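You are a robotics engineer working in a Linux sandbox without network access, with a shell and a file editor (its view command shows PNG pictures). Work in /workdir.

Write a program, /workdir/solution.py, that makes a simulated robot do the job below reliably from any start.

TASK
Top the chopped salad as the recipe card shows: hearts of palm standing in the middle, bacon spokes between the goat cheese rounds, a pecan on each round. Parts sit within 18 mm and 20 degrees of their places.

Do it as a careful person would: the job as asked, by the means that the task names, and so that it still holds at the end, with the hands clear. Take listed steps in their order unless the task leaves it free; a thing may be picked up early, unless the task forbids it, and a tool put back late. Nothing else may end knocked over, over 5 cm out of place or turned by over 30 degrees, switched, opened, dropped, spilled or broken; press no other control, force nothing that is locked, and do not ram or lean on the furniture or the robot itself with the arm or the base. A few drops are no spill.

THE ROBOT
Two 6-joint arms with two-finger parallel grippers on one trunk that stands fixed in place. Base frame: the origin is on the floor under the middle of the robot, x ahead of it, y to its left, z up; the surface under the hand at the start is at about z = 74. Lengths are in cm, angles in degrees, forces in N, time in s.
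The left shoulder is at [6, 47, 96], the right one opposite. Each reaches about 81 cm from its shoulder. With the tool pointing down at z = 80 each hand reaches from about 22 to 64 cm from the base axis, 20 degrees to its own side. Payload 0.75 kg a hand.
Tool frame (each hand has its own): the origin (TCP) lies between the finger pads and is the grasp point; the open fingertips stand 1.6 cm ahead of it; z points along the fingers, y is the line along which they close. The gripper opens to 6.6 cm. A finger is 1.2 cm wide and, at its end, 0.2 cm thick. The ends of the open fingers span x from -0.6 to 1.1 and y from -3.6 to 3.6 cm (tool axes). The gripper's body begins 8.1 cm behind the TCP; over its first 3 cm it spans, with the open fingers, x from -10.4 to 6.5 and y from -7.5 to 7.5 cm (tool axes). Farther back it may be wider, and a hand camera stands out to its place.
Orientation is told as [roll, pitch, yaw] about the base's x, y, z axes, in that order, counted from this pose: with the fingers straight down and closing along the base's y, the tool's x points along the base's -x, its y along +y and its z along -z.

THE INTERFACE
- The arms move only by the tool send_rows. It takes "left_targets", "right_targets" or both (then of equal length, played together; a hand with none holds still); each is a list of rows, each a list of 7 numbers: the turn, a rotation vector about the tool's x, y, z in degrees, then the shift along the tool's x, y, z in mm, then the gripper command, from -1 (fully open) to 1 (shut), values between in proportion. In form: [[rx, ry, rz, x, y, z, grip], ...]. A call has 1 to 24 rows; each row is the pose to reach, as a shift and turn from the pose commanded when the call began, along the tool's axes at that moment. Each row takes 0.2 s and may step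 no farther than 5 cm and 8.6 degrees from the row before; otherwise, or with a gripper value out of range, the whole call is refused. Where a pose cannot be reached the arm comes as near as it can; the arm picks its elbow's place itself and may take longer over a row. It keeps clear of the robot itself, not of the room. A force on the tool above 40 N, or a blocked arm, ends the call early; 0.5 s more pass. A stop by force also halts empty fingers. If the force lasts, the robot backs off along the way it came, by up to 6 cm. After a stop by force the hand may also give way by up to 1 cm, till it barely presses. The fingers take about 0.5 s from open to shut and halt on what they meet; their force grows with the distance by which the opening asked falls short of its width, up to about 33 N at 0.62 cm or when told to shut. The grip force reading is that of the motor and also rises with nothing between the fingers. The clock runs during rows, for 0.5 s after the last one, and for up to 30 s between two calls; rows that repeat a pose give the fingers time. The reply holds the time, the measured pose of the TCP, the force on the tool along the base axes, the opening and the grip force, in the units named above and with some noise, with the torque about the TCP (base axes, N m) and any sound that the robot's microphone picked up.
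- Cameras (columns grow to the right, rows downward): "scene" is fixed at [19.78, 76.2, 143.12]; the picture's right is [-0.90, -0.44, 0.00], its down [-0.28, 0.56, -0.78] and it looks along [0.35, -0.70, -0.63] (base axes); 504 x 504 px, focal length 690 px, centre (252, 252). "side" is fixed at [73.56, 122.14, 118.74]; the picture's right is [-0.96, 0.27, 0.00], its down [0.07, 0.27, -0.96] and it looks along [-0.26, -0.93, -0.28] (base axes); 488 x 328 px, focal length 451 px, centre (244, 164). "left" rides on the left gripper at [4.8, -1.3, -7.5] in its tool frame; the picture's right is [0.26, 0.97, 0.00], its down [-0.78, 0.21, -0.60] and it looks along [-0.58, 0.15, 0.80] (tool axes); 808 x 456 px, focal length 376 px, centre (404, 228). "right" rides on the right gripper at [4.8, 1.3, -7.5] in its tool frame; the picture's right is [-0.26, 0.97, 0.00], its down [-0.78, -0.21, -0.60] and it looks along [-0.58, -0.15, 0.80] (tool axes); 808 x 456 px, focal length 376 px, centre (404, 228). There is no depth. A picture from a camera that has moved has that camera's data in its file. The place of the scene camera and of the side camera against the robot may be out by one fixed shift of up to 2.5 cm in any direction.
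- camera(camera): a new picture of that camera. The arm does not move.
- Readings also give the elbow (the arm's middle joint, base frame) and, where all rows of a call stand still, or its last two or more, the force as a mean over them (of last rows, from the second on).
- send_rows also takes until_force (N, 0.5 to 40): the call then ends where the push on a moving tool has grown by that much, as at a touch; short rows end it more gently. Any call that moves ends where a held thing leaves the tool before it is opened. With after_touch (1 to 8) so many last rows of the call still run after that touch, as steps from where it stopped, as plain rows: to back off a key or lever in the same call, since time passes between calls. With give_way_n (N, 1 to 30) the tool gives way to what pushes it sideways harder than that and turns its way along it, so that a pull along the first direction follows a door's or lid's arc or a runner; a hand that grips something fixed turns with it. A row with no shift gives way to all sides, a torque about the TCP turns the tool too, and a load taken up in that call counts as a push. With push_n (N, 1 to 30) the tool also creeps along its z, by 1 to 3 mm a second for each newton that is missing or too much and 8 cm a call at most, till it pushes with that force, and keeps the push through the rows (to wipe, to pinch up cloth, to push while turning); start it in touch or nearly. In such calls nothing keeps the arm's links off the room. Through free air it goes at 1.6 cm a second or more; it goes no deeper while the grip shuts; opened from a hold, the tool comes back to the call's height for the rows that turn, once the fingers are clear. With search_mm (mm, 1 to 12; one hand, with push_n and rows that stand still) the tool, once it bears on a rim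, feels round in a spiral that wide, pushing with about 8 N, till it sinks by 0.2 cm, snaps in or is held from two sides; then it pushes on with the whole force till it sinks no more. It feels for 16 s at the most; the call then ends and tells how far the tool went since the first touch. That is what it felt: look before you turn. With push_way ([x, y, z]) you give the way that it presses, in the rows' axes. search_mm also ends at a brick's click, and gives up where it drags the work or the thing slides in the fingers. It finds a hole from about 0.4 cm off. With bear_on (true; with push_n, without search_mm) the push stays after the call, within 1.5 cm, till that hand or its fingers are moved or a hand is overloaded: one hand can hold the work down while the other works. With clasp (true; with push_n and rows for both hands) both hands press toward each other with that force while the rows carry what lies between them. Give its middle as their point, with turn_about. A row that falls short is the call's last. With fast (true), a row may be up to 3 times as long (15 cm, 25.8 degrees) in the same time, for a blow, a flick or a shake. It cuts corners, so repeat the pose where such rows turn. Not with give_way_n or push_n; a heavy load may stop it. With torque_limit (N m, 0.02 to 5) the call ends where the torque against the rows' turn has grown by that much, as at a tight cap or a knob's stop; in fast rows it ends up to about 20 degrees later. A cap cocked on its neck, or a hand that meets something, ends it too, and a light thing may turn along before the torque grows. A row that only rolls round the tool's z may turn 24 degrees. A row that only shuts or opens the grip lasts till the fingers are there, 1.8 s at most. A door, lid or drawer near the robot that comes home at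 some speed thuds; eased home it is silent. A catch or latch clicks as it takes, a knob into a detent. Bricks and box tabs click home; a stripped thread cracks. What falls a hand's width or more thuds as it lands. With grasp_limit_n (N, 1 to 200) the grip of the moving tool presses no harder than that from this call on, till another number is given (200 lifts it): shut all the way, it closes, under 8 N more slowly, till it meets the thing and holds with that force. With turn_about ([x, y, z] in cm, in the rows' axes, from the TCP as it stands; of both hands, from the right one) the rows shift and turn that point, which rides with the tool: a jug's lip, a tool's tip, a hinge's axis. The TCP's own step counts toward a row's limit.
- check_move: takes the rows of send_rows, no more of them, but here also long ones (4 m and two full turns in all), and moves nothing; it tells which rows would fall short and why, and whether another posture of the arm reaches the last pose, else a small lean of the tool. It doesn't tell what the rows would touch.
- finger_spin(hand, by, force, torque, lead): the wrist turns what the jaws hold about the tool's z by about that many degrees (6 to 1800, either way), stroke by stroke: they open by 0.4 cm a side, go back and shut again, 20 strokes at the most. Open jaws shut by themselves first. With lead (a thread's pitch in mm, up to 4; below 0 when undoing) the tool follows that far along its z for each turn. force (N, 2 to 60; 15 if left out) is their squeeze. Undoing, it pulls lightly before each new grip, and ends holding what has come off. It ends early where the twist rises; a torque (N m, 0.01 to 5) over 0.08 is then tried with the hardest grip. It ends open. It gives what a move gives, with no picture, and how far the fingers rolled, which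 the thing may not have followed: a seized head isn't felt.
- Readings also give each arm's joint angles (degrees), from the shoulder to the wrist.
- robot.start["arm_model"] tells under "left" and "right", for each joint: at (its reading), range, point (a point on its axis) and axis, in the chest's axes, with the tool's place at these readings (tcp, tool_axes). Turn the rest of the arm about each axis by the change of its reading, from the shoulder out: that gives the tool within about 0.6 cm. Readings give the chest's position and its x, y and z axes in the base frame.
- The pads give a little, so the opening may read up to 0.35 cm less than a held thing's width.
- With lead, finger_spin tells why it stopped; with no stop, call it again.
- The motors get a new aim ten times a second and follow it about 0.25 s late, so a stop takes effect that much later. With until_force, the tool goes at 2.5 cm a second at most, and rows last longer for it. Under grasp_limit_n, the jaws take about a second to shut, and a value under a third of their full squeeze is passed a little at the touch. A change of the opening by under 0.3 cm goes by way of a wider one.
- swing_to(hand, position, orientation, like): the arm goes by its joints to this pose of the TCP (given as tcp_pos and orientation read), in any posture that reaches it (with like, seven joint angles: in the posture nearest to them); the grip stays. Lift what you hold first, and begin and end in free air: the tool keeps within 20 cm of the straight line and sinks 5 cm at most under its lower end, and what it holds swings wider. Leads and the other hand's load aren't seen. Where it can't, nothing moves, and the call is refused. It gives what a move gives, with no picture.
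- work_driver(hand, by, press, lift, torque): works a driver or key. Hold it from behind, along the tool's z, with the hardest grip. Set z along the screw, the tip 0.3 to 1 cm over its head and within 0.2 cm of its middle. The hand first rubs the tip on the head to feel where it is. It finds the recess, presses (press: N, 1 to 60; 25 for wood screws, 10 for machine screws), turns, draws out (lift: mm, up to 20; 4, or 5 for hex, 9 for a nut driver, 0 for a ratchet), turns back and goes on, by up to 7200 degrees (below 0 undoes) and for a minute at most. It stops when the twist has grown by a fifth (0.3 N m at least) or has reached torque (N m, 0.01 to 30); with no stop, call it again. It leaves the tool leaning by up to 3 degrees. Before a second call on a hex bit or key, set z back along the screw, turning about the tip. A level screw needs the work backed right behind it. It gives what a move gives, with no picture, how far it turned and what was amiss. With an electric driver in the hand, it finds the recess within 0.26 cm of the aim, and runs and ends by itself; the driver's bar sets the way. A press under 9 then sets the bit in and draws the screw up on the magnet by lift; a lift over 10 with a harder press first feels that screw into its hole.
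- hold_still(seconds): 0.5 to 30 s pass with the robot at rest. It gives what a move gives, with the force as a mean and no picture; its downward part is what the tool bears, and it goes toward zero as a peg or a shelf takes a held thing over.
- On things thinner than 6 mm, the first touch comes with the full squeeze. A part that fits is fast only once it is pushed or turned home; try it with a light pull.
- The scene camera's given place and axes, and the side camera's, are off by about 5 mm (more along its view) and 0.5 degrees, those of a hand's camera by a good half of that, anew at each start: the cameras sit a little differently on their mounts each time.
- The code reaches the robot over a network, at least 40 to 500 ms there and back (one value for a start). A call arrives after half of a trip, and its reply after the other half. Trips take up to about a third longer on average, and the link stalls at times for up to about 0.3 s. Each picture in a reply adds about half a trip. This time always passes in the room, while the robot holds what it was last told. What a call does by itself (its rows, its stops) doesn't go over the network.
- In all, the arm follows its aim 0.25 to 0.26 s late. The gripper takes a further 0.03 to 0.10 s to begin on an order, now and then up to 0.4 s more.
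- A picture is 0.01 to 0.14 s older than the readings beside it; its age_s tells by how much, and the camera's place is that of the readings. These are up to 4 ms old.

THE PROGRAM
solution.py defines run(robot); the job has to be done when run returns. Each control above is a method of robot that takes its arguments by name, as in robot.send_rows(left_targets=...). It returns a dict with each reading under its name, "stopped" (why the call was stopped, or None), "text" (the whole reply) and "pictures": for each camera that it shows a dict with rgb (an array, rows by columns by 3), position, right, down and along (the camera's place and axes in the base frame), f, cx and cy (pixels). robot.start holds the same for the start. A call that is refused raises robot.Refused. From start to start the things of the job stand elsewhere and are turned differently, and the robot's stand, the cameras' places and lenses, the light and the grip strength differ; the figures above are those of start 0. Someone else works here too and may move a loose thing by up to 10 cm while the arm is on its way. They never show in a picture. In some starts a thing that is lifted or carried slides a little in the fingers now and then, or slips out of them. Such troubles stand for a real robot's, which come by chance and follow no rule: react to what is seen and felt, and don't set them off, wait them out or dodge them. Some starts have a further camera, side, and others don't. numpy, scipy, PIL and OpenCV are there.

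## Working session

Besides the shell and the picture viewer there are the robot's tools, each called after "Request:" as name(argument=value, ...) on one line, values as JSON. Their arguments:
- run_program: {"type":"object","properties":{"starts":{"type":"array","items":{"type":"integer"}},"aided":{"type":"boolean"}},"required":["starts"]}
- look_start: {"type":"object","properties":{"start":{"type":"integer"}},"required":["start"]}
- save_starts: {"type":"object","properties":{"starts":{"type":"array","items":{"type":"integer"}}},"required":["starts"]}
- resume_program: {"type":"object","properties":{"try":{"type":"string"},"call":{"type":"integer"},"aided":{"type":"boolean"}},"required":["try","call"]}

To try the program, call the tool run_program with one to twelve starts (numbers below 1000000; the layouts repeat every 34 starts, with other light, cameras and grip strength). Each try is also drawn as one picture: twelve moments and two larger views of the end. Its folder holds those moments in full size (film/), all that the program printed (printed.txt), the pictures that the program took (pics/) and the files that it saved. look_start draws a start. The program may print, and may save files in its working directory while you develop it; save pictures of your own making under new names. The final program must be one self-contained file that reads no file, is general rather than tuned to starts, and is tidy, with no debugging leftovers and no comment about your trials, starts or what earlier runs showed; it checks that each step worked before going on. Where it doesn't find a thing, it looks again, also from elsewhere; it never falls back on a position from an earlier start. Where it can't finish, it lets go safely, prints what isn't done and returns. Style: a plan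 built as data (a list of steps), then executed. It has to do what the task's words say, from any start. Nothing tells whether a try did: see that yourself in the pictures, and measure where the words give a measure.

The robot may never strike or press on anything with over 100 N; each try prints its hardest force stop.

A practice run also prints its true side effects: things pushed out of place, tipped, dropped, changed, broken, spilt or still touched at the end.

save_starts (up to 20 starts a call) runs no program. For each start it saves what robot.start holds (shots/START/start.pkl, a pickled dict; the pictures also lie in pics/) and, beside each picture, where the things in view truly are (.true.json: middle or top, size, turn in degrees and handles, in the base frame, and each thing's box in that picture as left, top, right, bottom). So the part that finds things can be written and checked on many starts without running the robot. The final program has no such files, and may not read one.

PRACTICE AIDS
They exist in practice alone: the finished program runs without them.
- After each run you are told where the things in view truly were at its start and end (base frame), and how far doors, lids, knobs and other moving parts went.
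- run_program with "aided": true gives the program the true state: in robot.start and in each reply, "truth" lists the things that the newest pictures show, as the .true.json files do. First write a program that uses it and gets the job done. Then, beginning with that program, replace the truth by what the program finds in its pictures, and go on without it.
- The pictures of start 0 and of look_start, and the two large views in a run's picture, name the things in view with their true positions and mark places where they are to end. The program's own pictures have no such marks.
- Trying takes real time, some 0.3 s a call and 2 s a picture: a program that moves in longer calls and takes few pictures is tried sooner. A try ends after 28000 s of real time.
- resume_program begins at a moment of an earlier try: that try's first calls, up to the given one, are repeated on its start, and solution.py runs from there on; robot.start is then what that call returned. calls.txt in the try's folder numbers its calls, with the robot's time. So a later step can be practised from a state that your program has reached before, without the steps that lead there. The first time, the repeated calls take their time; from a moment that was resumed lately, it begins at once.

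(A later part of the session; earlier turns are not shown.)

```bash
cd /workdir; cat src/50_job.py
```

```text
# ---------------------------------------------------------------- the job

@dataclass
class Step:
    """A ring of parts on the salad, each pointing outward; angles count in the plate's frame."""
    kind: Kind
    radius: float
    angles: tuple
    base: Kind = None


PLAN = [Step(PALM, 2.1, (0, 120, 240)),
        Step(BACON, 6.7, (60, 180, 300)),
        Step(CHEESE, 6.7, (0, 120, 240)),
        Step(PECAN, 6.7, (0, 120, 240), base=CHEESE)]

STRICT, LENIENT = 0.78, 0.92                # shares of the tolerances beyond which a part is set right
TRAVEL_HEIGHT = 84.5
AIRSPACE = ([26, -60, TRAVEL_HEIGHT], [68, 60, 110])
OVERLOOK = np.array([7.0, 0.0, -13.0])      # from this near a point, in tool axes, the camera sees all around it
MOVES_PER_STEP, SURVEYS = 24, 6


class Cook:
    def __init__(self, robot):
        self.arms = [Arm(robot, side) for side in ("left", "right")]
        self.scene, self.surveys, self.calibrated, self.share = None, 0, False, STRICT

    # -- getting about

    def travel(self, arm, pose):
        """Go to a pose with the other arm out of the way, and with open fingers unless they hold a part."""
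        for other in self.arms:
            if other is not arm and norm(other.aimed[0] - mirrored(other, REST)[0]) > 5:
                self.park(other)
        return self.go(arm, pose)

    def park(self, arm):
        if not self.go(arm, mirrored(arm, REST)):
            raise Trouble(f"the {arm.side} arm does not get out of the way")

    @staticmethod
    def go(arm, pose):
        """Go to a pose over the tops of all things.  Returns whether the hand got there."""
        for height in (TRAVEL_HEIGHT, TRAVEL_HEIGHT + 4):
            raised = [(np.r_[tip[:2], max(tip[2], height)], axes) for tip, axes in (arm.aimed, pose)]
            if arm.move(*raised, pose, opening=0.0 if arm.load else FULL_OPENING):
                return True
        return False

    # -- looking

    def look_around(self, point, arm=None, sides=3):
        """Views of a point from up to three sides, the handiest first."""
        arm = arm or min(self.arms, key=lambda arm: norm(point - arm.shoulder) + 0.1 * norm(point - arm.aimed[0]))
        outward, views = point - arm.shoulder, []
        yaws = bearing(outward) + np.array([-115, 0, 115])
        for yaw in (yaws if arm.coordinates(*arm.aimed)[5] < yaws[1] else yaws[::-1])[:sides]:
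            leans = [leaning_axes(unit(outward[:2]) * lean, yaw) for lean in range(0, 46, 3)]
            poses = [(np.clip(point + axes @ OVERLOOK, *AIRSPACE), axes) for axes in leans]
            self.travel(arm, max(poses, key=lambda pose: min(arm.slack(*pose), 3)))
            views.append(arm.look())
        return views

    def study(self, part, views):
        seen = self.scene.fit(part.kind, part.centre, views)
        seen.studied = True
        return seen

    def adopt(self, candidates, looks):
        """Take candidates into the scene, the best first: clear ones, and unclear ones that a close look bears out."""
        while candidates := sorted(filter(self.scene.has_room, candidates), key=lambda part: part.merit):
            part = candidates.pop()
            if part.clear or part.studied and part.merit > 0:
                self.scene.parts.append(part)
            elif not part.studied and looks > 0:
                candidates.append(self.study(part, self.look_around(part.centre)))
                looks -= 1

    def survey(self):
        """Look all over the table for what is missing.  Each further survey looks from other places."""
        views = []
        while self.surveys < SURVEYS:
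            shift, spin = heading(self.surveys * 130.0) * min(self.surveys, 1) * 3 * [0.5, 1, 0], self.surveys % 2 * 15
            self.surveys += 1
            for arm, (tip, lean, yaw) in product(self.arms, SURVEY):
                self.travel(arm, mirrored(arm, (tip + shift, lean, yaw - spin)))
                views.append(arm.look())
            if not self.calibrated:
                self.calibrated = calibrate(self.arms, views) < 0.15
                for arm in self.arms:
                    balance(arm, views)
            if self.calibrated and (not self.scene or self.scene.plate_has_moved(views)):
                plate = find_plate(views)
                self.scene = plate and Scene(*plate)
            if self.scene and self.find_parts(views):
                return
            views = views[-2 * len(SURVEY):]
        raise Trouble("not everything was found within reach")

    def find_parts(self, views):
        """Add the missing parts to the scene.  Returns whether all are known then."""
        scene, again = self.scene, self.surveys > 1
        scene.boards = [find_board(views, area) for area in BOARD_AREAS]
        if again:
            views = views + self.look_around(scene.middle)
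        for group in ((PALM, CHEESE), (BACON, PECAN)):
            kinds = list(filter(scene.lacks, group))
            places = [place for step in PLAN if again and step.kind in kinds for place in self.open_places(step)]
            at_places = [scene.fit(place.kind, place.centre, views) for place in places]
            self.adopt(scene.candidates(kinds, views, at_places), looks=5)
        return not any(map(scene.lacks, KINDS))

    def find_again(self, part):
        """Look for a part where it was thought to be, then around there, then all over the table."""
        scene, views = self.scene, self.look_around(part.centre)
        scene.parts.remove(part)
        scene.follow_boards(views, part.centre)
        seen = self.study(part, views)
        candidates = [seen] if seen.clear else scene.candidates([part.kind], views, [seen], (part.centre[:2], 14), 4)
        for candidate in candidates:
            candidate.studied |= norm(candidate.centre - part.centre) < 3
        self.adopt(candidates, looks=1)
        if scene.lacks(part.kind):
            self.survey()

    def confirm(self, part, view):
        """The part as this view shows it, if that agrees with what is known of it; else None."""
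        seen = refine(part, self.scene.unblocked([view], part.centre, part), [0.4, 0.4, 0.1, 0, 0, 5], 8)
        shift = seen.centre - part.centre
        unmoved = norm(shift) < 0.5 and (seen.clear or part.studied and seen.quality > 0.75 * part.kind.doubt)
        if not unmoved:
            if seen.merit < 0 or seen.quality < self.scene.fit(part.kind, part.centre, [view], part).quality - 0.08:
                return None
        # In a slanting view, part of the shift is more likely an error in the camera's height.
        ray, weights = unit(seen.centre - view.place), np.array([1, 1, 2.5])
        seen.centre[:2] -= ray[:2] * (ray @ (weights * shift)) / (ray @ (weights * ray))
        return seen

    def review(self):
        """Look the plate over from three sides and take note of how each part on it sits."""
        scene, views = self.scene, self.look_around(self.scene.middle)
        if scene.plate_has_moved(views):
            return self.survey()
        for part in list(filter(scene.on_plate, scene.parts)):
            seen = scene.fit(part.kind, part.centre, views, part)
            if seen.merit > 0:
                part.becomes(seen)
            elif part in self.scene.parts:
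                self.find_again(part)

    # -- handling

    def hover(self, arm, part, axes):
        """Bring the hand close over a part.  Returns the part as it is seen from there, or None."""
        if not self.travel(arm, hovering(part, axes)):
            return None
        return self.confirm(part, arm.look())

    def pick(self, carry):
        """Take the part up.  Returns whether that worked."""
        arm, part = carry.arm, carry.part
        relief = clearances(self.scene, part)
        grasp = hand_poses(arm, part, carry.hold, relief, True)
        seen = self.hover(arm, part, grasp.axes[0])
        if seen:
            adjusted = hand_poses(arm, seen, carry.hold, relief, True)
            grasp = adjusted if np.isfinite(adjusted.costs[0]) or norm(seen.centre - part.centre) > 0.4 else grasp
            part.becomes(seen)
        tip, axes = carry.grasp = grasp.tips[0], grasp.axes[0]
        if not seen or not np.isfinite(grasp.costs[0]):
            return False
        if unlikeness(axes, arm.aimed[1]) > 0.12 and not self.go(arm, hovering(part, axes)):
            return False
        thin = part.kind.half[2] < 0.6 and not self.scene.perched(part)     # to be taken right off the floor
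        low = tip - UP * 0.3 * thin
        arm.ease_to(low, axes, axes[:, 2] * (part.hull[:, 2].max() + 0.9 - low[2]) / axes[2, 2], grasp.openings[0])
        arrived = norm(tip - arm.pose[0]) < 0.4 + 0.4 * part.kind.half[2]
        if arrived and arm.take_hold() and -0.3 < arm.width - carry.hold.widths[0] < 0.5:
            return True
        self.withdraw(arm, max(grasp.openings[0], min(arm.load + 0.9, FULL_OPENING)))
        return False

    @staticmethod
    def withdraw(arm, opening):
        arm.grip(opening)
        arm.rise(6)

    @staticmethod
    def hold_seen(kind, hold, view):
        """How the part really lies between the fingers.  The larger a shift, the plainer it has to be."""
        axes = view.tool @ hold.axes[0].T
        meant = Part(kind, view.tip - axes @ hold.tips[0], axes)
        part = refine(meant, [view], [0.5, 0.12, 0.4, 0, 0, 3], 8, frame=view.tool)
        gain = part.quality - kind.match(meant.centre[None], axes[None], [view])[0]
        if part.merit < 0 or gain < 0.15 * norm(part.centre - meant.centre) ** 2:
            return hold
        ray = unit(part.centre - view.place)        # one view tells little about a shift along its ray
        part.centre -= 0.7 * ray * (ray @ (part.centre - meant.centre))
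        tip, tool = (view.tip - part.centre) @ part.axes, part.axes.T @ view.tool
        return Holds(tip[None], tool[None], np.array([view.width]))

    def place(self, carry):
        """Carry the held part to its goal and let go of it there.  Returns whether it is seen to sit there."""
        arm, part, goal, scene = carry.arm, carry.part, carry.goal, self.scene
        relief = clearances(scene, part)
        release = hand_poses(arm, goal, carry.hold, relief, False)
        arm.rise(4.5)
        self.go(arm, (np.r_[release.tips[0][:2], TRAVEL_HEIGHT], release.axes[0]))
        view = arm.look()
        hold = self.hold_seen(part.kind, carry.hold, view)
        adjusted = hand_poses(arm, goal, hold, relief, False)
        release = adjusted if np.isfinite(adjusted.costs[0]) else release
        moved = (scene.on_plate(goal) and scene.plate_has_moved([view])
                 and scene.plate_has_moved(self.look_around(scene.middle, arm, 2)))
        if moved:
            goal, release = self.way_out(arm, part, hold, relief, moved)
        for _ in range(4):
            if np.isfinite(release.costs[0]) and self.set_down(arm, release):
                break
            arm.setbacks.append((release.tips[0], release.axes[0]))
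            goal, release = self.way_out(arm, part, hold, relief, moved)
        else:
            raise Trouble(f"there is no way to set the {part.kind.name} down")
        part.becomes(goal)
        if moved:
            self.survey()
            return True
        seen = self.confirm(part, *self.look_around(part.centre, arm, 1))
        if seen and seen.sits_at(goal, self.share):
            part.becomes(seen)
            return True
        arm.setbacks.append((release.tips[0], release.axes[0]))
        return False

    def set_down(self, arm, release):
        """Lower the held part, and let go of it only if the hand gets there.  Returns whether it did."""
        tip, axes = release.tips[0], release.axes[0]
        if norm((tip - arm.aimed[0])[:2]) > 2 or unlikeness(axes, arm.aimed[1]) > 0.07:
            if not self.go(arm, (np.r_[tip[:2], TRAVEL_HEIGHT], axes)):
                return False
        arm.ease_to(tip, axes, 2.5 * UP)
        if norm(tip - arm.pose[0]) > 1.2:
            arm.rise(4.5)
            return False
        self.withdraw(arm, release.openings[0])
        return True

    def way_out(self, arm, part, hold, relief, back):
        """Somewhere else to set down a held part that can't go to its goal."""
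        spots = [part.centre - UP * part.kind.depth(part.axes)] if back else resting_spots(self.scene, part)
        rests = [Part(part.kind, spot + UP * part.kind.depth(axes), axes)
                 for spot, axes in product(spots, stances(part.kind, True))]
        options = [(rest, hand_poses(arm, rest, hold, relief, False)) for rest in rests + [copy(part)]]
        return min(options, key=lambda option: option[1].costs[0])

    def bring(self, carry):
        """One pick and place.  Where any of it goes wrong, the part is looked for anew."""
        arm, part = carry.arm, carry.part
        try:
            if not self.pick(carry):
                arm.setbacks.append(carry.grasp)
            elif self.place(carry):
                return
        except Slip:
            arm.setbacks.append(carry.grasp)
            under = arm.pose[0] * [1, 1, 0]
            part.centre = under + UP * (self.scene.relief(part).at(under) + part.kind.half[2])
        self.find_again(part)

    def draw(self, drag):
        """Rest the fingertips on the part, draw it along and see where it has got to."""
        arm, part, (tip, axes) = drag.arm, drag.part, drag.start
        if seen := self.hover(arm, part, axes):
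            arm.ease_to(tip + seen.centre - part.centre, axes, 2.5 * UP, drag.opening)
            arm.move((arm.aimed[0] + drag.stroke - 0.7 * UP, axes), step=0.5, until_force=JAM)
            arm.rise(6)
            part.centre = part.centre + drag.stroke
        self.find_again(part)

    def let_go(self):
        """Set down whatever is still held and take both hands away."""
        for arm in self.arms:
            if arm.load:
                (tip, axes), arm.load = arm.aimed, 0.0
                arm.move((np.r_[tip[:2], TABLE], axes), step=0.5, until_force=2 * TOUCH)
                self.withdraw(arm, min(arm.width + 1.8, FULL_OPENING))
        for arm in self.arms:
            self.park(arm)

    # -- the recipe

    def places(self, step):
        """The step's places, those first that are hardest to reach."""
        scene, height = self.scene, step.kind.half[2] + (step.base.size[2] if step.base else 0)
        spokes = [scene.axes @ turn(UP * angle) for angle in step.angles]
        places = [Part(step.kind, scene.middle + axes[:, 0] * step.radius + UP * height, axes) for axes in spokes]
        return sorted(places, key=lambda place: -min(norm(place.centre - arm.shoulder) for arm in self.arms))

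    def occupant(self, place):
        return next((part for part in self.scene.of(place.kind) if part.sits_at(place, self.share)), None)

    def open_places(self, step):
        return [place for place in self.places(step) if not self.occupant(place)]

    def shortfall(self):
        counts = {step.kind.name: len(self.open_places(step) if self.scene else step.angles) for step in PLAN}
        return ", ".join(f"{count} x {name}" for name, count in counts.items() if count) or "nothing, as last seen"

    def errand(self, step):
        """The parts that may be moved next for a step, and the goals that one of them may go to."""
        scene, goals = self.scene, self.open_places(step)
        seated = [self.occupant(place) for place in self.places(step)]
        loose = [part for part in scene.of(step.kind) if part not in seated]
        for top, part in product(scene.parts, loose):
            if top.rests_on(part):
                spots = resting_spots(scene, top)[:2]
                return [top], [Part(top.kind, spot + UP * top.kind.half[2], np.eye(3)) for spot in spots]
        for goal, base in product(goals, scene.of(step.base)):
            if goal.rests_on(base):
                goal.centre[:2] = 0.25 * goal.centre[:2] + 0.75 * base.centre[:2]
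        return loose, goals

    def serve(self, step):
        """Bring one loose part to an open place, or to where it is easier to take."""
        scene, (loose, goals) = self.scene, self.errand(step)
        carry = next(filter(None, (plan_carry(self.arms, scene, loose, goal) for goal in goals)), None)
        chosen = [carry.part] if carry else loose
        handy = carry and carry.cost < DEAR and not awkward(self.arms, scene, carry.part)
        drags = () if handy else (plan_drag(self.arms, scene, part) for part in chosen)
        unsure = [part for part in chosen if not part.studied and not (carry and scene.lies_plainly(part))]
        if unsure:
            self.find_again(unsure[0])
        elif drag := next(filter(None, drags), None):
            self.draw(drag)
        elif carry:
            self.bring(carry)
        elif self.share == STRICT:      # what no hand can better may stay, if it is within the tolerances
            self.share = LENIENT
        else:
            scene.parts = [part for part in scene.parts if part not in loose]
            self.survey()

    def complete(self, steps):
        """Work till a look over the plate shows all of these steps done."""
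        reviewed = False
        for _ in range(MOVES_PER_STEP):
            step = next((step for step in steps if self.open_places(step)), None)
            if step:
                self.serve(step)
            elif reviewed:
                return
            else:
                self.review()
            reviewed = not step
        raise Trouble("the parts would not stay in their places")


def run(robot):
    cook = Cook(robot)
    try:
        cook.survey()
        for done in range(len(PLAN)):
            cook.complete(PLAN[:done + 1])
        print("The salad is topped.")
    except (Trouble, robot.Refused) as trouble:
        print(f"Not finished: {trouble}. Not in place: {cook.shortfall()}.")
    try:
        cook.let_go()
    except (Trouble, robot.Refused) as trouble:
        print(f"The hands are not clear: {trouble}.")
```

```bash
cd /workdir; cat src/30_find.py
```

```text
# ---------------------------------------------------------------- finding things

BOARD_HALF = np.array([11.5, 8.5, 0.5])
BOARD_TOP, RIM_FOOT, RIM_TOP, SALAD_TOP = 75.0, 75.2, 76.2, 76.8
PLATE_RADIUS, SALAD_RADIUS, BLUE_RADIUS = 13.5, 10.1, 13.0
WORK_AREA = ((49.5, 0), (29.5, 59))        # middle and half size of the table's free part
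BOARD_AREAS = [((49.5, 28.5 * side), (29.5, 30.5)) for side in (1, -1)]

# The diced tomato as the card shows it, in the plate's frame: it tells how the plate is turned.
TOMATOES = np.array([[6.2, -6.3], [5.4, -2.6], [4.4, 1.9], [3.7, -1.9], [2.2, 2.4], [1.7, -2.0], [0, 8.8], [0.1, 3.4],
                     [-1.9, 2.9], [-2.3, 3.3], [-1.0, -8.4], [-4.1, 7.9], [-5.4, 7.9], [-5.5, 5.7], [-5.0, 4.3],
                     [-4.4, 1.4], [-6.2, 2.1], [-7.8, 2.8]])


def ramp(value, zero, one):
    return np.clip((value - zero) / (one - zero), 0, 1)


def is_brown(colour):
    return ramp(colour[..., 2], 0.12, 0.26)


def is_cream(colour):
    lime = colour[..., 1] - colour[..., 2]
    return ramp(lime, 0.02, 0.07) * ramp(lime, 0.32, 0.22) * ramp(colour[..., 2], 0.14, 0.07)


def is_white(colour):
    lime = colour[..., 1] - colour[..., 2]
    return ramp(abs(lime), 0.17, 0.09) * ramp(colour[..., 2], 0.14, 0.07) * ramp(colour[..., 0], -1.0, -0.6)


def is_pale(colour):
    lime = colour[..., 1] - colour[..., 2]
    return ramp(abs(lime - 0.07), 0.27, 0.17) * ramp(colour[..., 2], 0.3, 0.2) * ramp(colour[..., 0], -1.4, -1.0)


def is_blue(colour):
    return ramp(colour[..., 1], -0.18, -0.32)


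def contrast(first, second):
    return np.tanh(np.sqrt((first - second) ** 2 @ np.array([8, 50, 50], np.float32)))


@dataclass(eq=False)
class Kind:
    """A kind of part.  Its outline is that of a prism over a superellipse."""
    name: str
    size: tuple
    colour: object          # how much a colour looks like it
    squareness: float       # the superellipse's exponent
    thickness: float        # the prism's height
    sharpness: float        # how closely the prism follows the real outline
    doubt: float            # the outline match below which it isn't there

    def __post_init__(self):
        self.half, self.round = np.divide(self.size, 2), self.size[0] == self.size[1]
        circle = heading(np.linspace(0, 360, 721))
        curve = circle * self.half / norm(circle, self.squareness, axis=1, keepdims=True)
        arc = np.r_[0, np.cumsum(norm(np.diff(curve, axis=0), axis=1))]
        count = 4 * round(arc[-1] / 1.7)
        rim = curve[np.searchsorted(arc, np.linspace(0, arc[-1], 2 * count, endpoint=False))]
        along = unit(np.roll(rim[::2], -1, axis=0) - rim[::2])
        outward, up, spacing = np.cross(along, UP), np.tile(UP, (count, 1)), arc[-1] / count
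        levels = int(0.8 * self.thickness / spacing)
        edges = [(rim[1::2] + up * z * self.thickness / 2, along, outward, up * z, np.full(count, spacing))
                 for z in (1, -1)]
        edges += [(rim[::2] + up * self.thickness * ((i + 0.5) / levels - 0.5), up, outward,
                   np.roll(outward, 1, axis=0), np.full(count, self.thickness / levels)) for i in range(levels)]
        self.edge, self.tangent, self.face, self.other_face, self.length = map(np.concatenate, zip(*edges))
        self.crease = self.round & (self.other_face[:, 2] != 0)
        self.hull = np.concatenate([rim[::2] + UP * self.half[2], rim[::2] - UP * self.half[2]])

    def depth(self, axes):
        """How far the lowest point lies below the centre."""
        return (axes[..., 2, :] @ self.hull.T).max(axis=-1)

    def evidence(self, inside, outside):
        """How well two colours fit the inside and the outside of this kind's outline."""
        own, foreign, step = self.colour(inside), 1 - self.colour(outside), contrast(inside, outside)
        if self.colour is is_brown:
            return own * foreign * (0.6 + 0.4 * step)
        return 0.3 * own * foreign + 0.7 * step * is_pale(inside) * (0.7 + 0.3 * own)

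    def match(self, centres, axes, views, margin=0.0):
        """For each pose, the share of its outline that the views confirm."""
        confirmed, seen, whole = np.zeros((3, len(centres)))
        for view in views:
            eye = apply(axes.transpose(0, 2, 1), view.place - centres)
            front, other_front = (eye @ face.T > (self.edge * face).sum(axis=1)
                                  for face in (self.face, self.other_face))
            pose, edge = np.nonzero((front != other_front) | (front & self.crease))
            normal = np.cross(self.tangent[edge], unit(eye[pose] - self.edge[edge]))
            weight = norm(normal, axis=1) * self.length[edge] * 20 / norm(eye[pose], axis=1)
            normal = unit(normal) * np.sign((normal * (self.face + self.other_face)[edge]).sum(axis=1, keepdims=True))
            points = centres[pose] + apply(axes[pose], self.edge[edge])
            step = apply(axes[pose], normal) * max(margin, self.sharpness)
            colours, clear = view.colours(np.array([points - step, points + step]))
            shown = weight * clear.all(axis=0) * (1 - 0.75 * view.glare(colours).min(axis=0))
            confirmed += np.bincount(pose, shown * self.evidence(*colours), len(centres))
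            seen += np.bincount(pose, shown, len(centres))
            whole += np.bincount(pose, weight, len(centres))
        hidden = 0.1 * (whole - seen)
        return (confirmed + self.doubt * hidden) / (np.maximum(seen, 0.45 * whole / max(len(views), 1)) + hidden + 1e-6)


PALM = Kind("heart of palm", (2.4, 2.4, 2.6), is_cream, squareness=2, thickness=2.6, sharpness=0.14, doubt=0.42)
CHEESE = Kind("goat cheese round", (3.8, 3.8, 1.6), is_white, squareness=2, thickness=1.6, sharpness=0.15, doubt=0.42)
BACON = Kind("bacon strip", (6.2, 2.1, 1.0), is_brown, squareness=12, thickness=0.2, sharpness=0.25, doubt=0.58)
PECAN = Kind("pecan", (3.6, 2.1, 0.9), is_brown, squareness=2.6, thickness=0.4, sharpness=0.15, doubt=0.62)
KINDS = (PALM, CHEESE, BACON, PECAN)
EACH = 3                    # parts of each kind
PLACE_TOLERANCE, TURN_TOLERANCE = 1.8, 20.0


@dataclass(eq=False)
class Part:
    """A part's pose: x along it, z up; a bacon strip has its fat edge at +y."""
    kind: Kind
    centre: np.ndarray
    axes: np.ndarray
    quality: float = 0.0
    studied: bool = False   # whether it was looked at closely from three sides

    @property
    def tilt(self):
        return float(angle_between(self.axes[:, 2], UP))

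    @property
    def merit(self):
        return (self.quality - self.kind.doubt) * self.kind.half[0]

    @property
    def hull(self):
        return self.centre + self.kind.hull @ self.axes.T

    @property
    def clear(self):
        return self.quality > self.kind.doubt + 0.12

    def becomes(self, other):
        self.centre, self.axes, self.quality, self.studied = other.centre, other.axes, other.quality, other.studied

    def covers(self, point):
        return (abs((point - self.centre) @ self.axes) < self.kind.half + [0.5, 0.5, 0.3]).all()

    def rests_on(self, other):
        return self.centre[2] > other.centre[2] + 0.8 and other.covers(np.r_[self.centre[:2], other.centre[2]])

    def sits_at(self, place, share):
        """Whether it is at a place, to within this share of the tolerances."""
        askew = wrap(bearing(self.axes[:, 0]) - bearing(place.axes[:, 0]), 360 if self.kind is BACON else 180)
        turned = max(self.tilt - 3, 0 if self.kind.round else abs(askew))
        return norm(self.centre - place.centre) < share * PLACE_TOLERANCE and turned < share * TURN_TOLERANCE

    def overlaps(self, other):
        stacked = {self.kind, other.kind} == {CHEESE, PECAN}
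        return not stacked and (self.covers(other.centre) or other.covers(self.centre))


def optimise(score, spread, rounds, count=96):
    """Cross-entropy search around zero.  score takes the trials and how coarsely to judge them."""
    rng, mean, spread = np.random.default_rng(0), np.zeros(len(spread)), np.array(spread, float)
    for _ in range(rounds):
        trials = mean + rng.normal(size=(count, len(mean))) * spread
        best = trials[np.argsort(-score(trials, min(1.2 * spread[:2].mean(), 0.45)))[:count // 8]]
        mean, spread = best.mean(axis=0), 0.65 * best.std(axis=0) + 0.35 * spread
    return mean


def refine(part, views, spread, rounds, ground=None, frame=np.eye(3)):
    """Shift and turn a part along and about frame's axes till its outline fits best.

    It keeps to the ground, given as a low and a high relief, or else near to where it was thought to be.
    """
    def posed(changes):
        return part.centre + changes[..., :3] @ frame.T, turn(changes[..., 3:] @ frame.T) @ part.axes

    def score(changes, margin):
        centres, axes = posed(changes)
        if ground is None:
            penalty = 0.01 * norm(changes / np.maximum(spread, 1e-6), axis=1)
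        else:
            hulls = centres[:, None] + part.kind.hull @ axes.swapaxes(1, 2)
            over_low, over_high = ((hulls[..., 2] - relief.at(hulls)).min(axis=1) for relief in ground)
            penalty = 0.1 * np.clip(np.maximum(-over_low, over_high) - 0.25, 0, 1.5)
        return part.kind.match(centres, axes, views, margin) - penalty

    change = optimise(score, spread, rounds)
    return Part(part.kind, *posed(change), score(change[None], 0.0)[0], part.studied)


def propped(part, ground):
    """Whether a part's lowest point is on the ground, and something higher holds it aslant."""
    heights, (low, high) = part.hull[:, 2], (relief.at(part.hull) for relief in ground)
    floor = low[np.argmin(heights)]
    return heights.min() < floor + 0.7 and ((high > floor + 0.3) & (abs(heights - high) < 0.5)).any()


def fit_part(kind, centre, views, relief):
    """The pose near centre that the views confirm best: level if possible, else leaning or on its side."""
    ground = relief.widened(-0.4), relief.widened(0.4)

    def best(parts):
        return max(parts, key=lambda part: part.quality)

    def settled(stances):
        coarse = best(refine(Part(kind, centre, axes), views, [0.7, 0.7, 0.5, 0, 0, 18], 4, ground) for axes in stances)
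        return refine(coarse, views, [0.25, 0.25, 0.25, 0, 0, 8], 6, ground)

    spins = turn(UP * np.array([[0], [45], [90], [135]]))
    part = settled(spins[:1] if kind.round else spins)
    if kind is PALM or part.quality < kind.doubt + 0.15:
        toppled = settled(spins @ turn([90, 0, 0]))
        if toppled.quality > part.quality + (0 if kind is PALM else 0.1):
            part = toppled
    if len(views) > 1 and part.quality > 0.7 * kind.doubt:
        tilts = turn(heading(np.arange(0, 360, 90.0) + bearing(part.axes[:, 0])) * 28)
        leaning = best(refine(Part(kind, part.centre, tilt @ part.axes), views, [0.25] * 3 + [10, 10, 6], 3, ground)
                       for tilt in tilts)
        leaning = refine(leaning, views, [0.15] * 3 + [8, 8, 4], 7, ground)
        needed = 0.02 if kind is not PALM and propped(leaning, ground) else 0.3 if kind.round else 0.15
        if leaning.quality > part.quality + needed and angle_between(leaning.axes[:, 2], part.axes[:, 2]) > 9:
            part = leaning
    if part.axes[2, 2] < 0:
        part.axes = part.axes * [1, -1, -1]
    if kind in (CHEESE, PECAN) and part.tilt > 45:
        part.quality -= 0.12
    if kind is BACON and fat_side(part, views) < 0:
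        part.axes = part.axes * [-1, -1, 1]
    return part


def fat_side(part, views):
    """Positive if a bacon strip is paler along its +y edge."""
    lines = part.centre + flat_grid((0, 0), (2.4, 0.8), 0.2, 0.0)[:, [0, 1, -2, -1]] @ part.axes.T
    total = 0.0
    for view in views:
        colours, clear = view.colours(lines)
        paleness = (colours @ [0.3, 1, -1]) * (is_brown(colours) > 0.3)
        total += (paleness @ [-1, -1, 1, 1])[clear.all(axis=1)].sum() / norm(view.place - part.centre)
    return total


def showing(views, point, count=5):
    """The nearest views that show a point."""
    return sorted((view for view in views if view.colours(point)[1] and view.depth(point) < 48),
                  key=lambda view: norm(view.place - point))[:count]


def likely_spots(kind, views, grid):
    """Points of a grid of centres where the views show a blob of this kind, the best first.

    The pale round parts differ so little from the marble that their blobs are ranked by outline.
    """
    def blob(view, centres):
        around = heading(np.arange(0, 360, 45.0))[:, :2] @ view.axes[:, :2].T
        inner, _ = view.colours(centres[:, None] + around * 0.5 * kind.half[1])
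        outer, clear = view.colours(centres[:, None] + around * (kind.half[1] + 0.9))
        return (kind.evidence(inner, outer) * clear).sum(axis=1) / (clear.sum(axis=1) + 0.5)

    def outline(view, centres):
        return kind.match(centres, np.tile(np.eye(3), (len(centres), 1, 1)), [view], 0.3)

    def mean(measure, where):
        total, weights = np.zeros((2, *grid.shape[:2]))
        for view in views:
            weight = ramp(norm(grid - view.place, axis=-1), 48, 15) * view.colours(grid)[1] * where
            if weight.any():
                total[weight > 0] += measure(view, grid[weight > 0]) * weight[weight > 0]
            weights += weight
        return total / (weights + 0.15)

    score = blur(mean(blob, True), 1.0)
    if kind.round:
        score = blur(mean(outline, score > 0.16), 0.6)
    peaks = (score >= cv2.dilate(score, np.ones((7, 7)))) & (score > 0.2)
    return grid[peaks][np.argsort(-score[peaks])]


def overhead(views, grid, layer):
    """The mean of layer(colours) over the views that show each point of a level grid."""
    total, weights = 0.0, 0.0
    for view in views:
        colours, clear = view.colours(grid)
        weight = ~dilate(~clear, 5) * ramp(norm(grid - view.place, axis=-1), 62, 25)
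        total, weights = total + layer(colours) * weight, weights + weight
    return total / (weights + 0.05)


def best_spot(image, kernel, penalty=0.0):
    kernel = np.float32(kernel / kernel.sum())
    response = cv2.filter2D(image.astype(np.float32), -1, kernel, borderType=cv2.BORDER_CONSTANT) - penalty
    spot = np.unravel_index(np.argmax(response), response.shape)
    return response[spot], spot


def find_plate(views):
    """The middle of the salad's top and the plate's axes, or None."""
    middle, half = WORK_AREA
    for spacing in (0.5, 0.1):
        grid = flat_grid(middle, half, spacing, RIM_TOP)
        radius = norm(flat_grid((0, 0), 14.5, spacing, 0.0), axis=-1)
        share, spot = best_spot(overhead(views, grid, is_blue), np.exp(-((radius - BLUE_RADIUS) / 0.45) ** 2))
        middle, half = grid[spot][:2], 15.5
    red = blur(overhead(views, flat_grid(middle, 11, 0.1, SALAD_TOP), is_brown), 1.5)
    specks = blur(np.maximum(red - cv2.morphologyEx(red, cv2.MORPH_OPEN, np.ones((11, 11))), 0), 2.5)
    yaws = np.arange(0, 360, 1.0)
    spots = (turn(UP * yaws[:, None])[:, :2, :2] @ TOMATOES.T).transpose(0, 2, 1)
    fit = np.sqrt(sample(specks, spots[..., ::-1] / 0.1 + 110)).mean(axis=1)
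    yaw = yaws[np.argmax(fit)]
    if share < 0.2 or fit.max() < 1.15 * fit[abs(wrap(yaws - yaw)) > 15].max():
        return None
    return np.r_[middle, SALAD_TOP], turn(UP * yaw)


def find_board(views, area, yaws=range(0, 180, 2), pull=0.0):
    """The corners of the prep board whose edges show best in an area.  A pull favours the area's middle."""
    def steepness(colours):
        return sum(contrast(np.roll(colours, 1, axis), np.roll(colours, -1, axis)) for axis in (0, 1))

    grid, window, fits = flat_grid(*area, 0.25, BOARD_TOP - 0.1), flat_grid((0, 0), 14.5, 0.25, 0.0), []
    edges = np.minimum(overhead(views, grid, steepness), 0.7)
    edges, penalty = edges - blur(edges, 3), pull * norm(grid[..., :2] - area[0], axis=-1)
    for yaw in yaws:
        outline = (abs(window @ turn(UP * yaw)) - BOARD_HALF)[..., :2].max(axis=-1)
        fits.append((*best_spot(edges, np.exp(-(outline / 0.3) ** 2), penalty), yaw))
    _, spot, yaw = max(fits)
    corners = np.array(list(product((-1, 1), repeat=3))) * BOARD_HALF @ turn(UP * yaw).T
    return np.r_[grid[spot][:2], BOARD_TOP - BOARD_HALF[2]] + corners


class Relief:
    """A height map of the table, the plate and the bodies that lie about."""
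    SPACING, MIDDLE, HALF = 0.2, (50, 0), (45, 75)
    GRID = flat_grid(MIDDLE, HALF, SPACING, 0.0)

    def __init__(self, plate, hulls):
        self.heights = np.full(self.GRID.shape[:2], TABLE, np.float32)
        for hull in sorted(hulls, key=lambda hull: hull[:, 2].max()):
            outline = cv2.convexHull(np.round(self.pixels(hull) * 16).astype(np.int32))
            cv2.fillConvexPoly(self.heights, outline, float(hull[:, 2].max()), shift=4)
        radius = np.hypot(self.GRID[..., 0] - plate[0], self.GRID[..., 1] - plate[1])
        dish = np.interp(radius, [SALAD_RADIUS, PLATE_RADIUS], [RIM_FOOT, RIM_TOP], left=SALAD_TOP, right=TABLE)
        self.heights = np.maximum(self.heights, dish.astype(np.float32))

    def pixels(self, points):
        return (points[..., :2] - self.MIDDLE + self.HALF)[..., ::-1] / self.SPACING

    def widened(self, margin):
        size, wider = 2 * round(abs(margin) / self.SPACING) + 1, copy(self)
        disc = cv2.getStructuringElement(cv2.MORPH_ELLIPSE, (size, size))
        wider.heights = (cv2.dilate if margin > 0 else cv2.erode)(self.heights, disc)
        return wider

    def at(self, points):
        column, row = np.moveaxis(np.round(self.pixels(points)).astype(int), -1, 0)
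        return self.heights[row.clip(0, self.heights.shape[0] - 1), column.clip(0, self.heights.shape[1] - 1)]


class Scene:
    """What the pictures have shown of the plate, the boards and the parts."""

    def __init__(self, middle, axes):
        self.middle, self.axes, self.boards, self.parts = middle, axes, [], []

    def of(self, kind):
        return [part for part in self.parts if part.kind is kind]

    def lacks(self, kind):
        return len(self.of(kind)) < EACH

    def has_room(self, new):
        return self.lacks(new.kind) and not any(new.overlaps(part) for part in self.parts)

    def on_plate(self, part):
        return norm((part.centre - self.middle)[:2]) < PLATE_RADIUS

    def perched(self, part):
        return any(map(part.rests_on, self.parts))

    def relief(self, *without):
        return Relief(self.middle, self.boards + [part.hull for part in self.parts if part not in without])

    def lies_plainly(self, part):
        """Whether a part lies level on the table or a board, with no edge under or right beside it."""
        level = abs(wrap(part.tilt, 90)) < 9 and np.ptp(self.relief(part).widened(0.4).at(part.hull)) < 0.3
        return level and not self.on_plate(part)

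    def plate_has_moved(self, views):
        rim = heading(np.arange(0, 360, 3.0))[:, None] * (BLUE_RADIUS + np.array([[-0.4], [0], [0.4]]))
        blue = []
        for view in views:
            colours, clear = view.colours(self.middle + rim + UP * (RIM_TOP - SALAD_TOP))
            lit = clear & ((colours[..., 0] > -1.1) | (is_blue(colours) > 0.5))
            blue += list(is_blue(colours).max(axis=1)[lit.all(axis=1)])
        return len(blue) > 15 and np.mean(blue) < 0.4

    def follow_boards(self, views, point):
        """Take note if a board near a point has been pushed."""
        for n, board in enumerate(self.boards):
            middle, yaw = board.mean(axis=0)[:2], bearing(board[4] - board[0])
            if norm(middle - point[:2]) < 18:
                self.boards[n] = find_board(views, (middle, 20), yaw + np.arange(-14, 15, 2), pull=0.006)

    def unblocked(self, views, centre, *without):
        """The views, less what is covered in them by the salad and the parts that stand higher than centre."""
        hulls = [part.hull for part in self.parts
                 if part not in without and norm(part.centre - centre) < 9 and part.hull[:, 2].max() > centre[2] + 0.3]
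        on_rim = SALAD_RADIUS < norm((centre - self.middle)[:2]) < PLATE_RADIUS
        salad = self.middle + heading(np.arange(0, 360, 10.0)) * (SALAD_RADIUS + 0.2)
        return [view.hiding(hulls, salad if on_rim else None) for view in views]

    def fit(self, kind, centre, views, *without):
        """The part of this kind near centre; its merit tells whether it is there at all."""
        above = [part for part in self.parts if part.centre[2] > centre[2] + 0.9]
        views = self.unblocked(showing(views, centre), centre, *without)
        return fit_part(kind, centre, views, self.relief(*without, *above))

    def candidates(self, kinds, views, fits=(), area=WORK_AREA, tries=7):
        """The given fits and new ones to what the views show besides the known parts, the best first."""
        grid, fits, kept = flat_grid(*area, 0.4, 0.0), list(fits), []
        grid[..., 2] = np.maximum(self.relief().at(grid), TABLE + 0.3)

        def explained(kind, spot):
            return any(part.kind.colour is kind.colour and part.covers(np.r_[spot[:2], part.centre[2]])
                       for part in self.parts + [fit for fit in fits if fit.quality > 0.85])

        for kind in kinds:
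            spots = (spot for spot in likely_spots(kind, views, grid + UP * kind.half[2])
                     if (abs(spot[:2] - WORK_AREA[0]) < WORK_AREA[1]).all()
                     and showing(views, spot) and not explained(kind, spot))
            for spot in islice(spots, tries):
                fits.append(self.fit(kind, spot, views))
        for fit in sorted(fits, key=lambda part: -part.merit):
            if not any(fit.overlaps(part) for part in kept):
                kept.append(fit)
        return kept
```

Request:
run_program(starts=[180], aided=true)

```text
start 180: the program ran to its end; ended at 1108 s after 514 calls; force stops 0; side effects: none; picture: runs/039_start180/film.png
truly, at the start (base frame, cm): salad plate middle [57.2, -4.1, 75.4], turned -86.0 degrees; heart of palm piece middle [74.5, 26.5, 75.3], turned 56.0 degrees; heart of palm piece middle [43.0, 19.9, 76.3], turned 143.0 degrees; heart of palm piece middle [54.5, 38.4, 75.3], turned -171.0 degrees; bacon strip middle [34.5, -22.1, 74.5], turned 62.0 degrees; bacon strip middle [58.5, -47.6, 75.3], turned -92.0 degrees; bacon strip middle [67.0, -30.3, 74.5], turned 96.0 degrees; goat cheese round middle [55.0, 30.7, 75.8], turned 7.0 degrees; goat cheese round middle [55.0, 23.5, 75.8], turned -5.0 degrees; goat cheese round middle [55.0, 16.3, 75.8], turned 3.0 degrees; candied pecan middle [44.0, -29.3, 75.5], turned 12.0 degrees; candied pecan middle [45.2, -34.3, 75.5], turned -70.0 degrees; candied pecan middle [46.4, -39.4, 75.5], turned 164.0 degrees; maple prep board middle [51.0, 23.5, 74.5], turned -90.0 degrees; white prep board middle [49.3, -36.1, 74.5], turned -85.0 degrees
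truly, at the end (base frame, cm): salad plate middle [57.2, -4.1, 75.4], turned -86.0 degrees; heart of palm piece middle [74.5, 26.5, 75.3], turned 56.0 degrees; heart of palm piece middle [43.0, 19.9, 76.3], turned 143.0 degrees; heart of palm piece middle [54.5, 38.4, 75.3], turned -171.0 degrees; bacon strip middle [34.5, -22.1, 74.5], turned 62.0 degrees; bacon strip middle [58.5, -47.6, 75.3], turned -92.0 degrees; bacon strip middle [67.0, -30.3, 74.5], turned 96.0 degrees; goat cheese round middle [55.0, 30.7, 75.8], turned 7.0 degrees; goat cheese round middle [55.0, 23.5, 75.8], turned -5.0 degrees; goat cheese round middle [55.0, 16.3, 75.8], turned 3.0 degrees; candied pecan middle [44.0, -29.3, 75.5], turned 12.0 degrees; candied pecan middle [45.2, -34.3, 75.5], turned -70.0 degrees; candied pecan middle [46.4, -39.4, 75.5], turned 164.0 degrees; white prep board middle [49.3, -36.1, 74.5], turned -85.0 degrees; maple prep board middle [51.0, 23.5, 74.5], turned -90.0 degrees
Not finished: not everything was found within reach. Not in place: 3 x heart of palm, 3 x bacon strip, 3 x goat cheese round, 3 x pecan.
```

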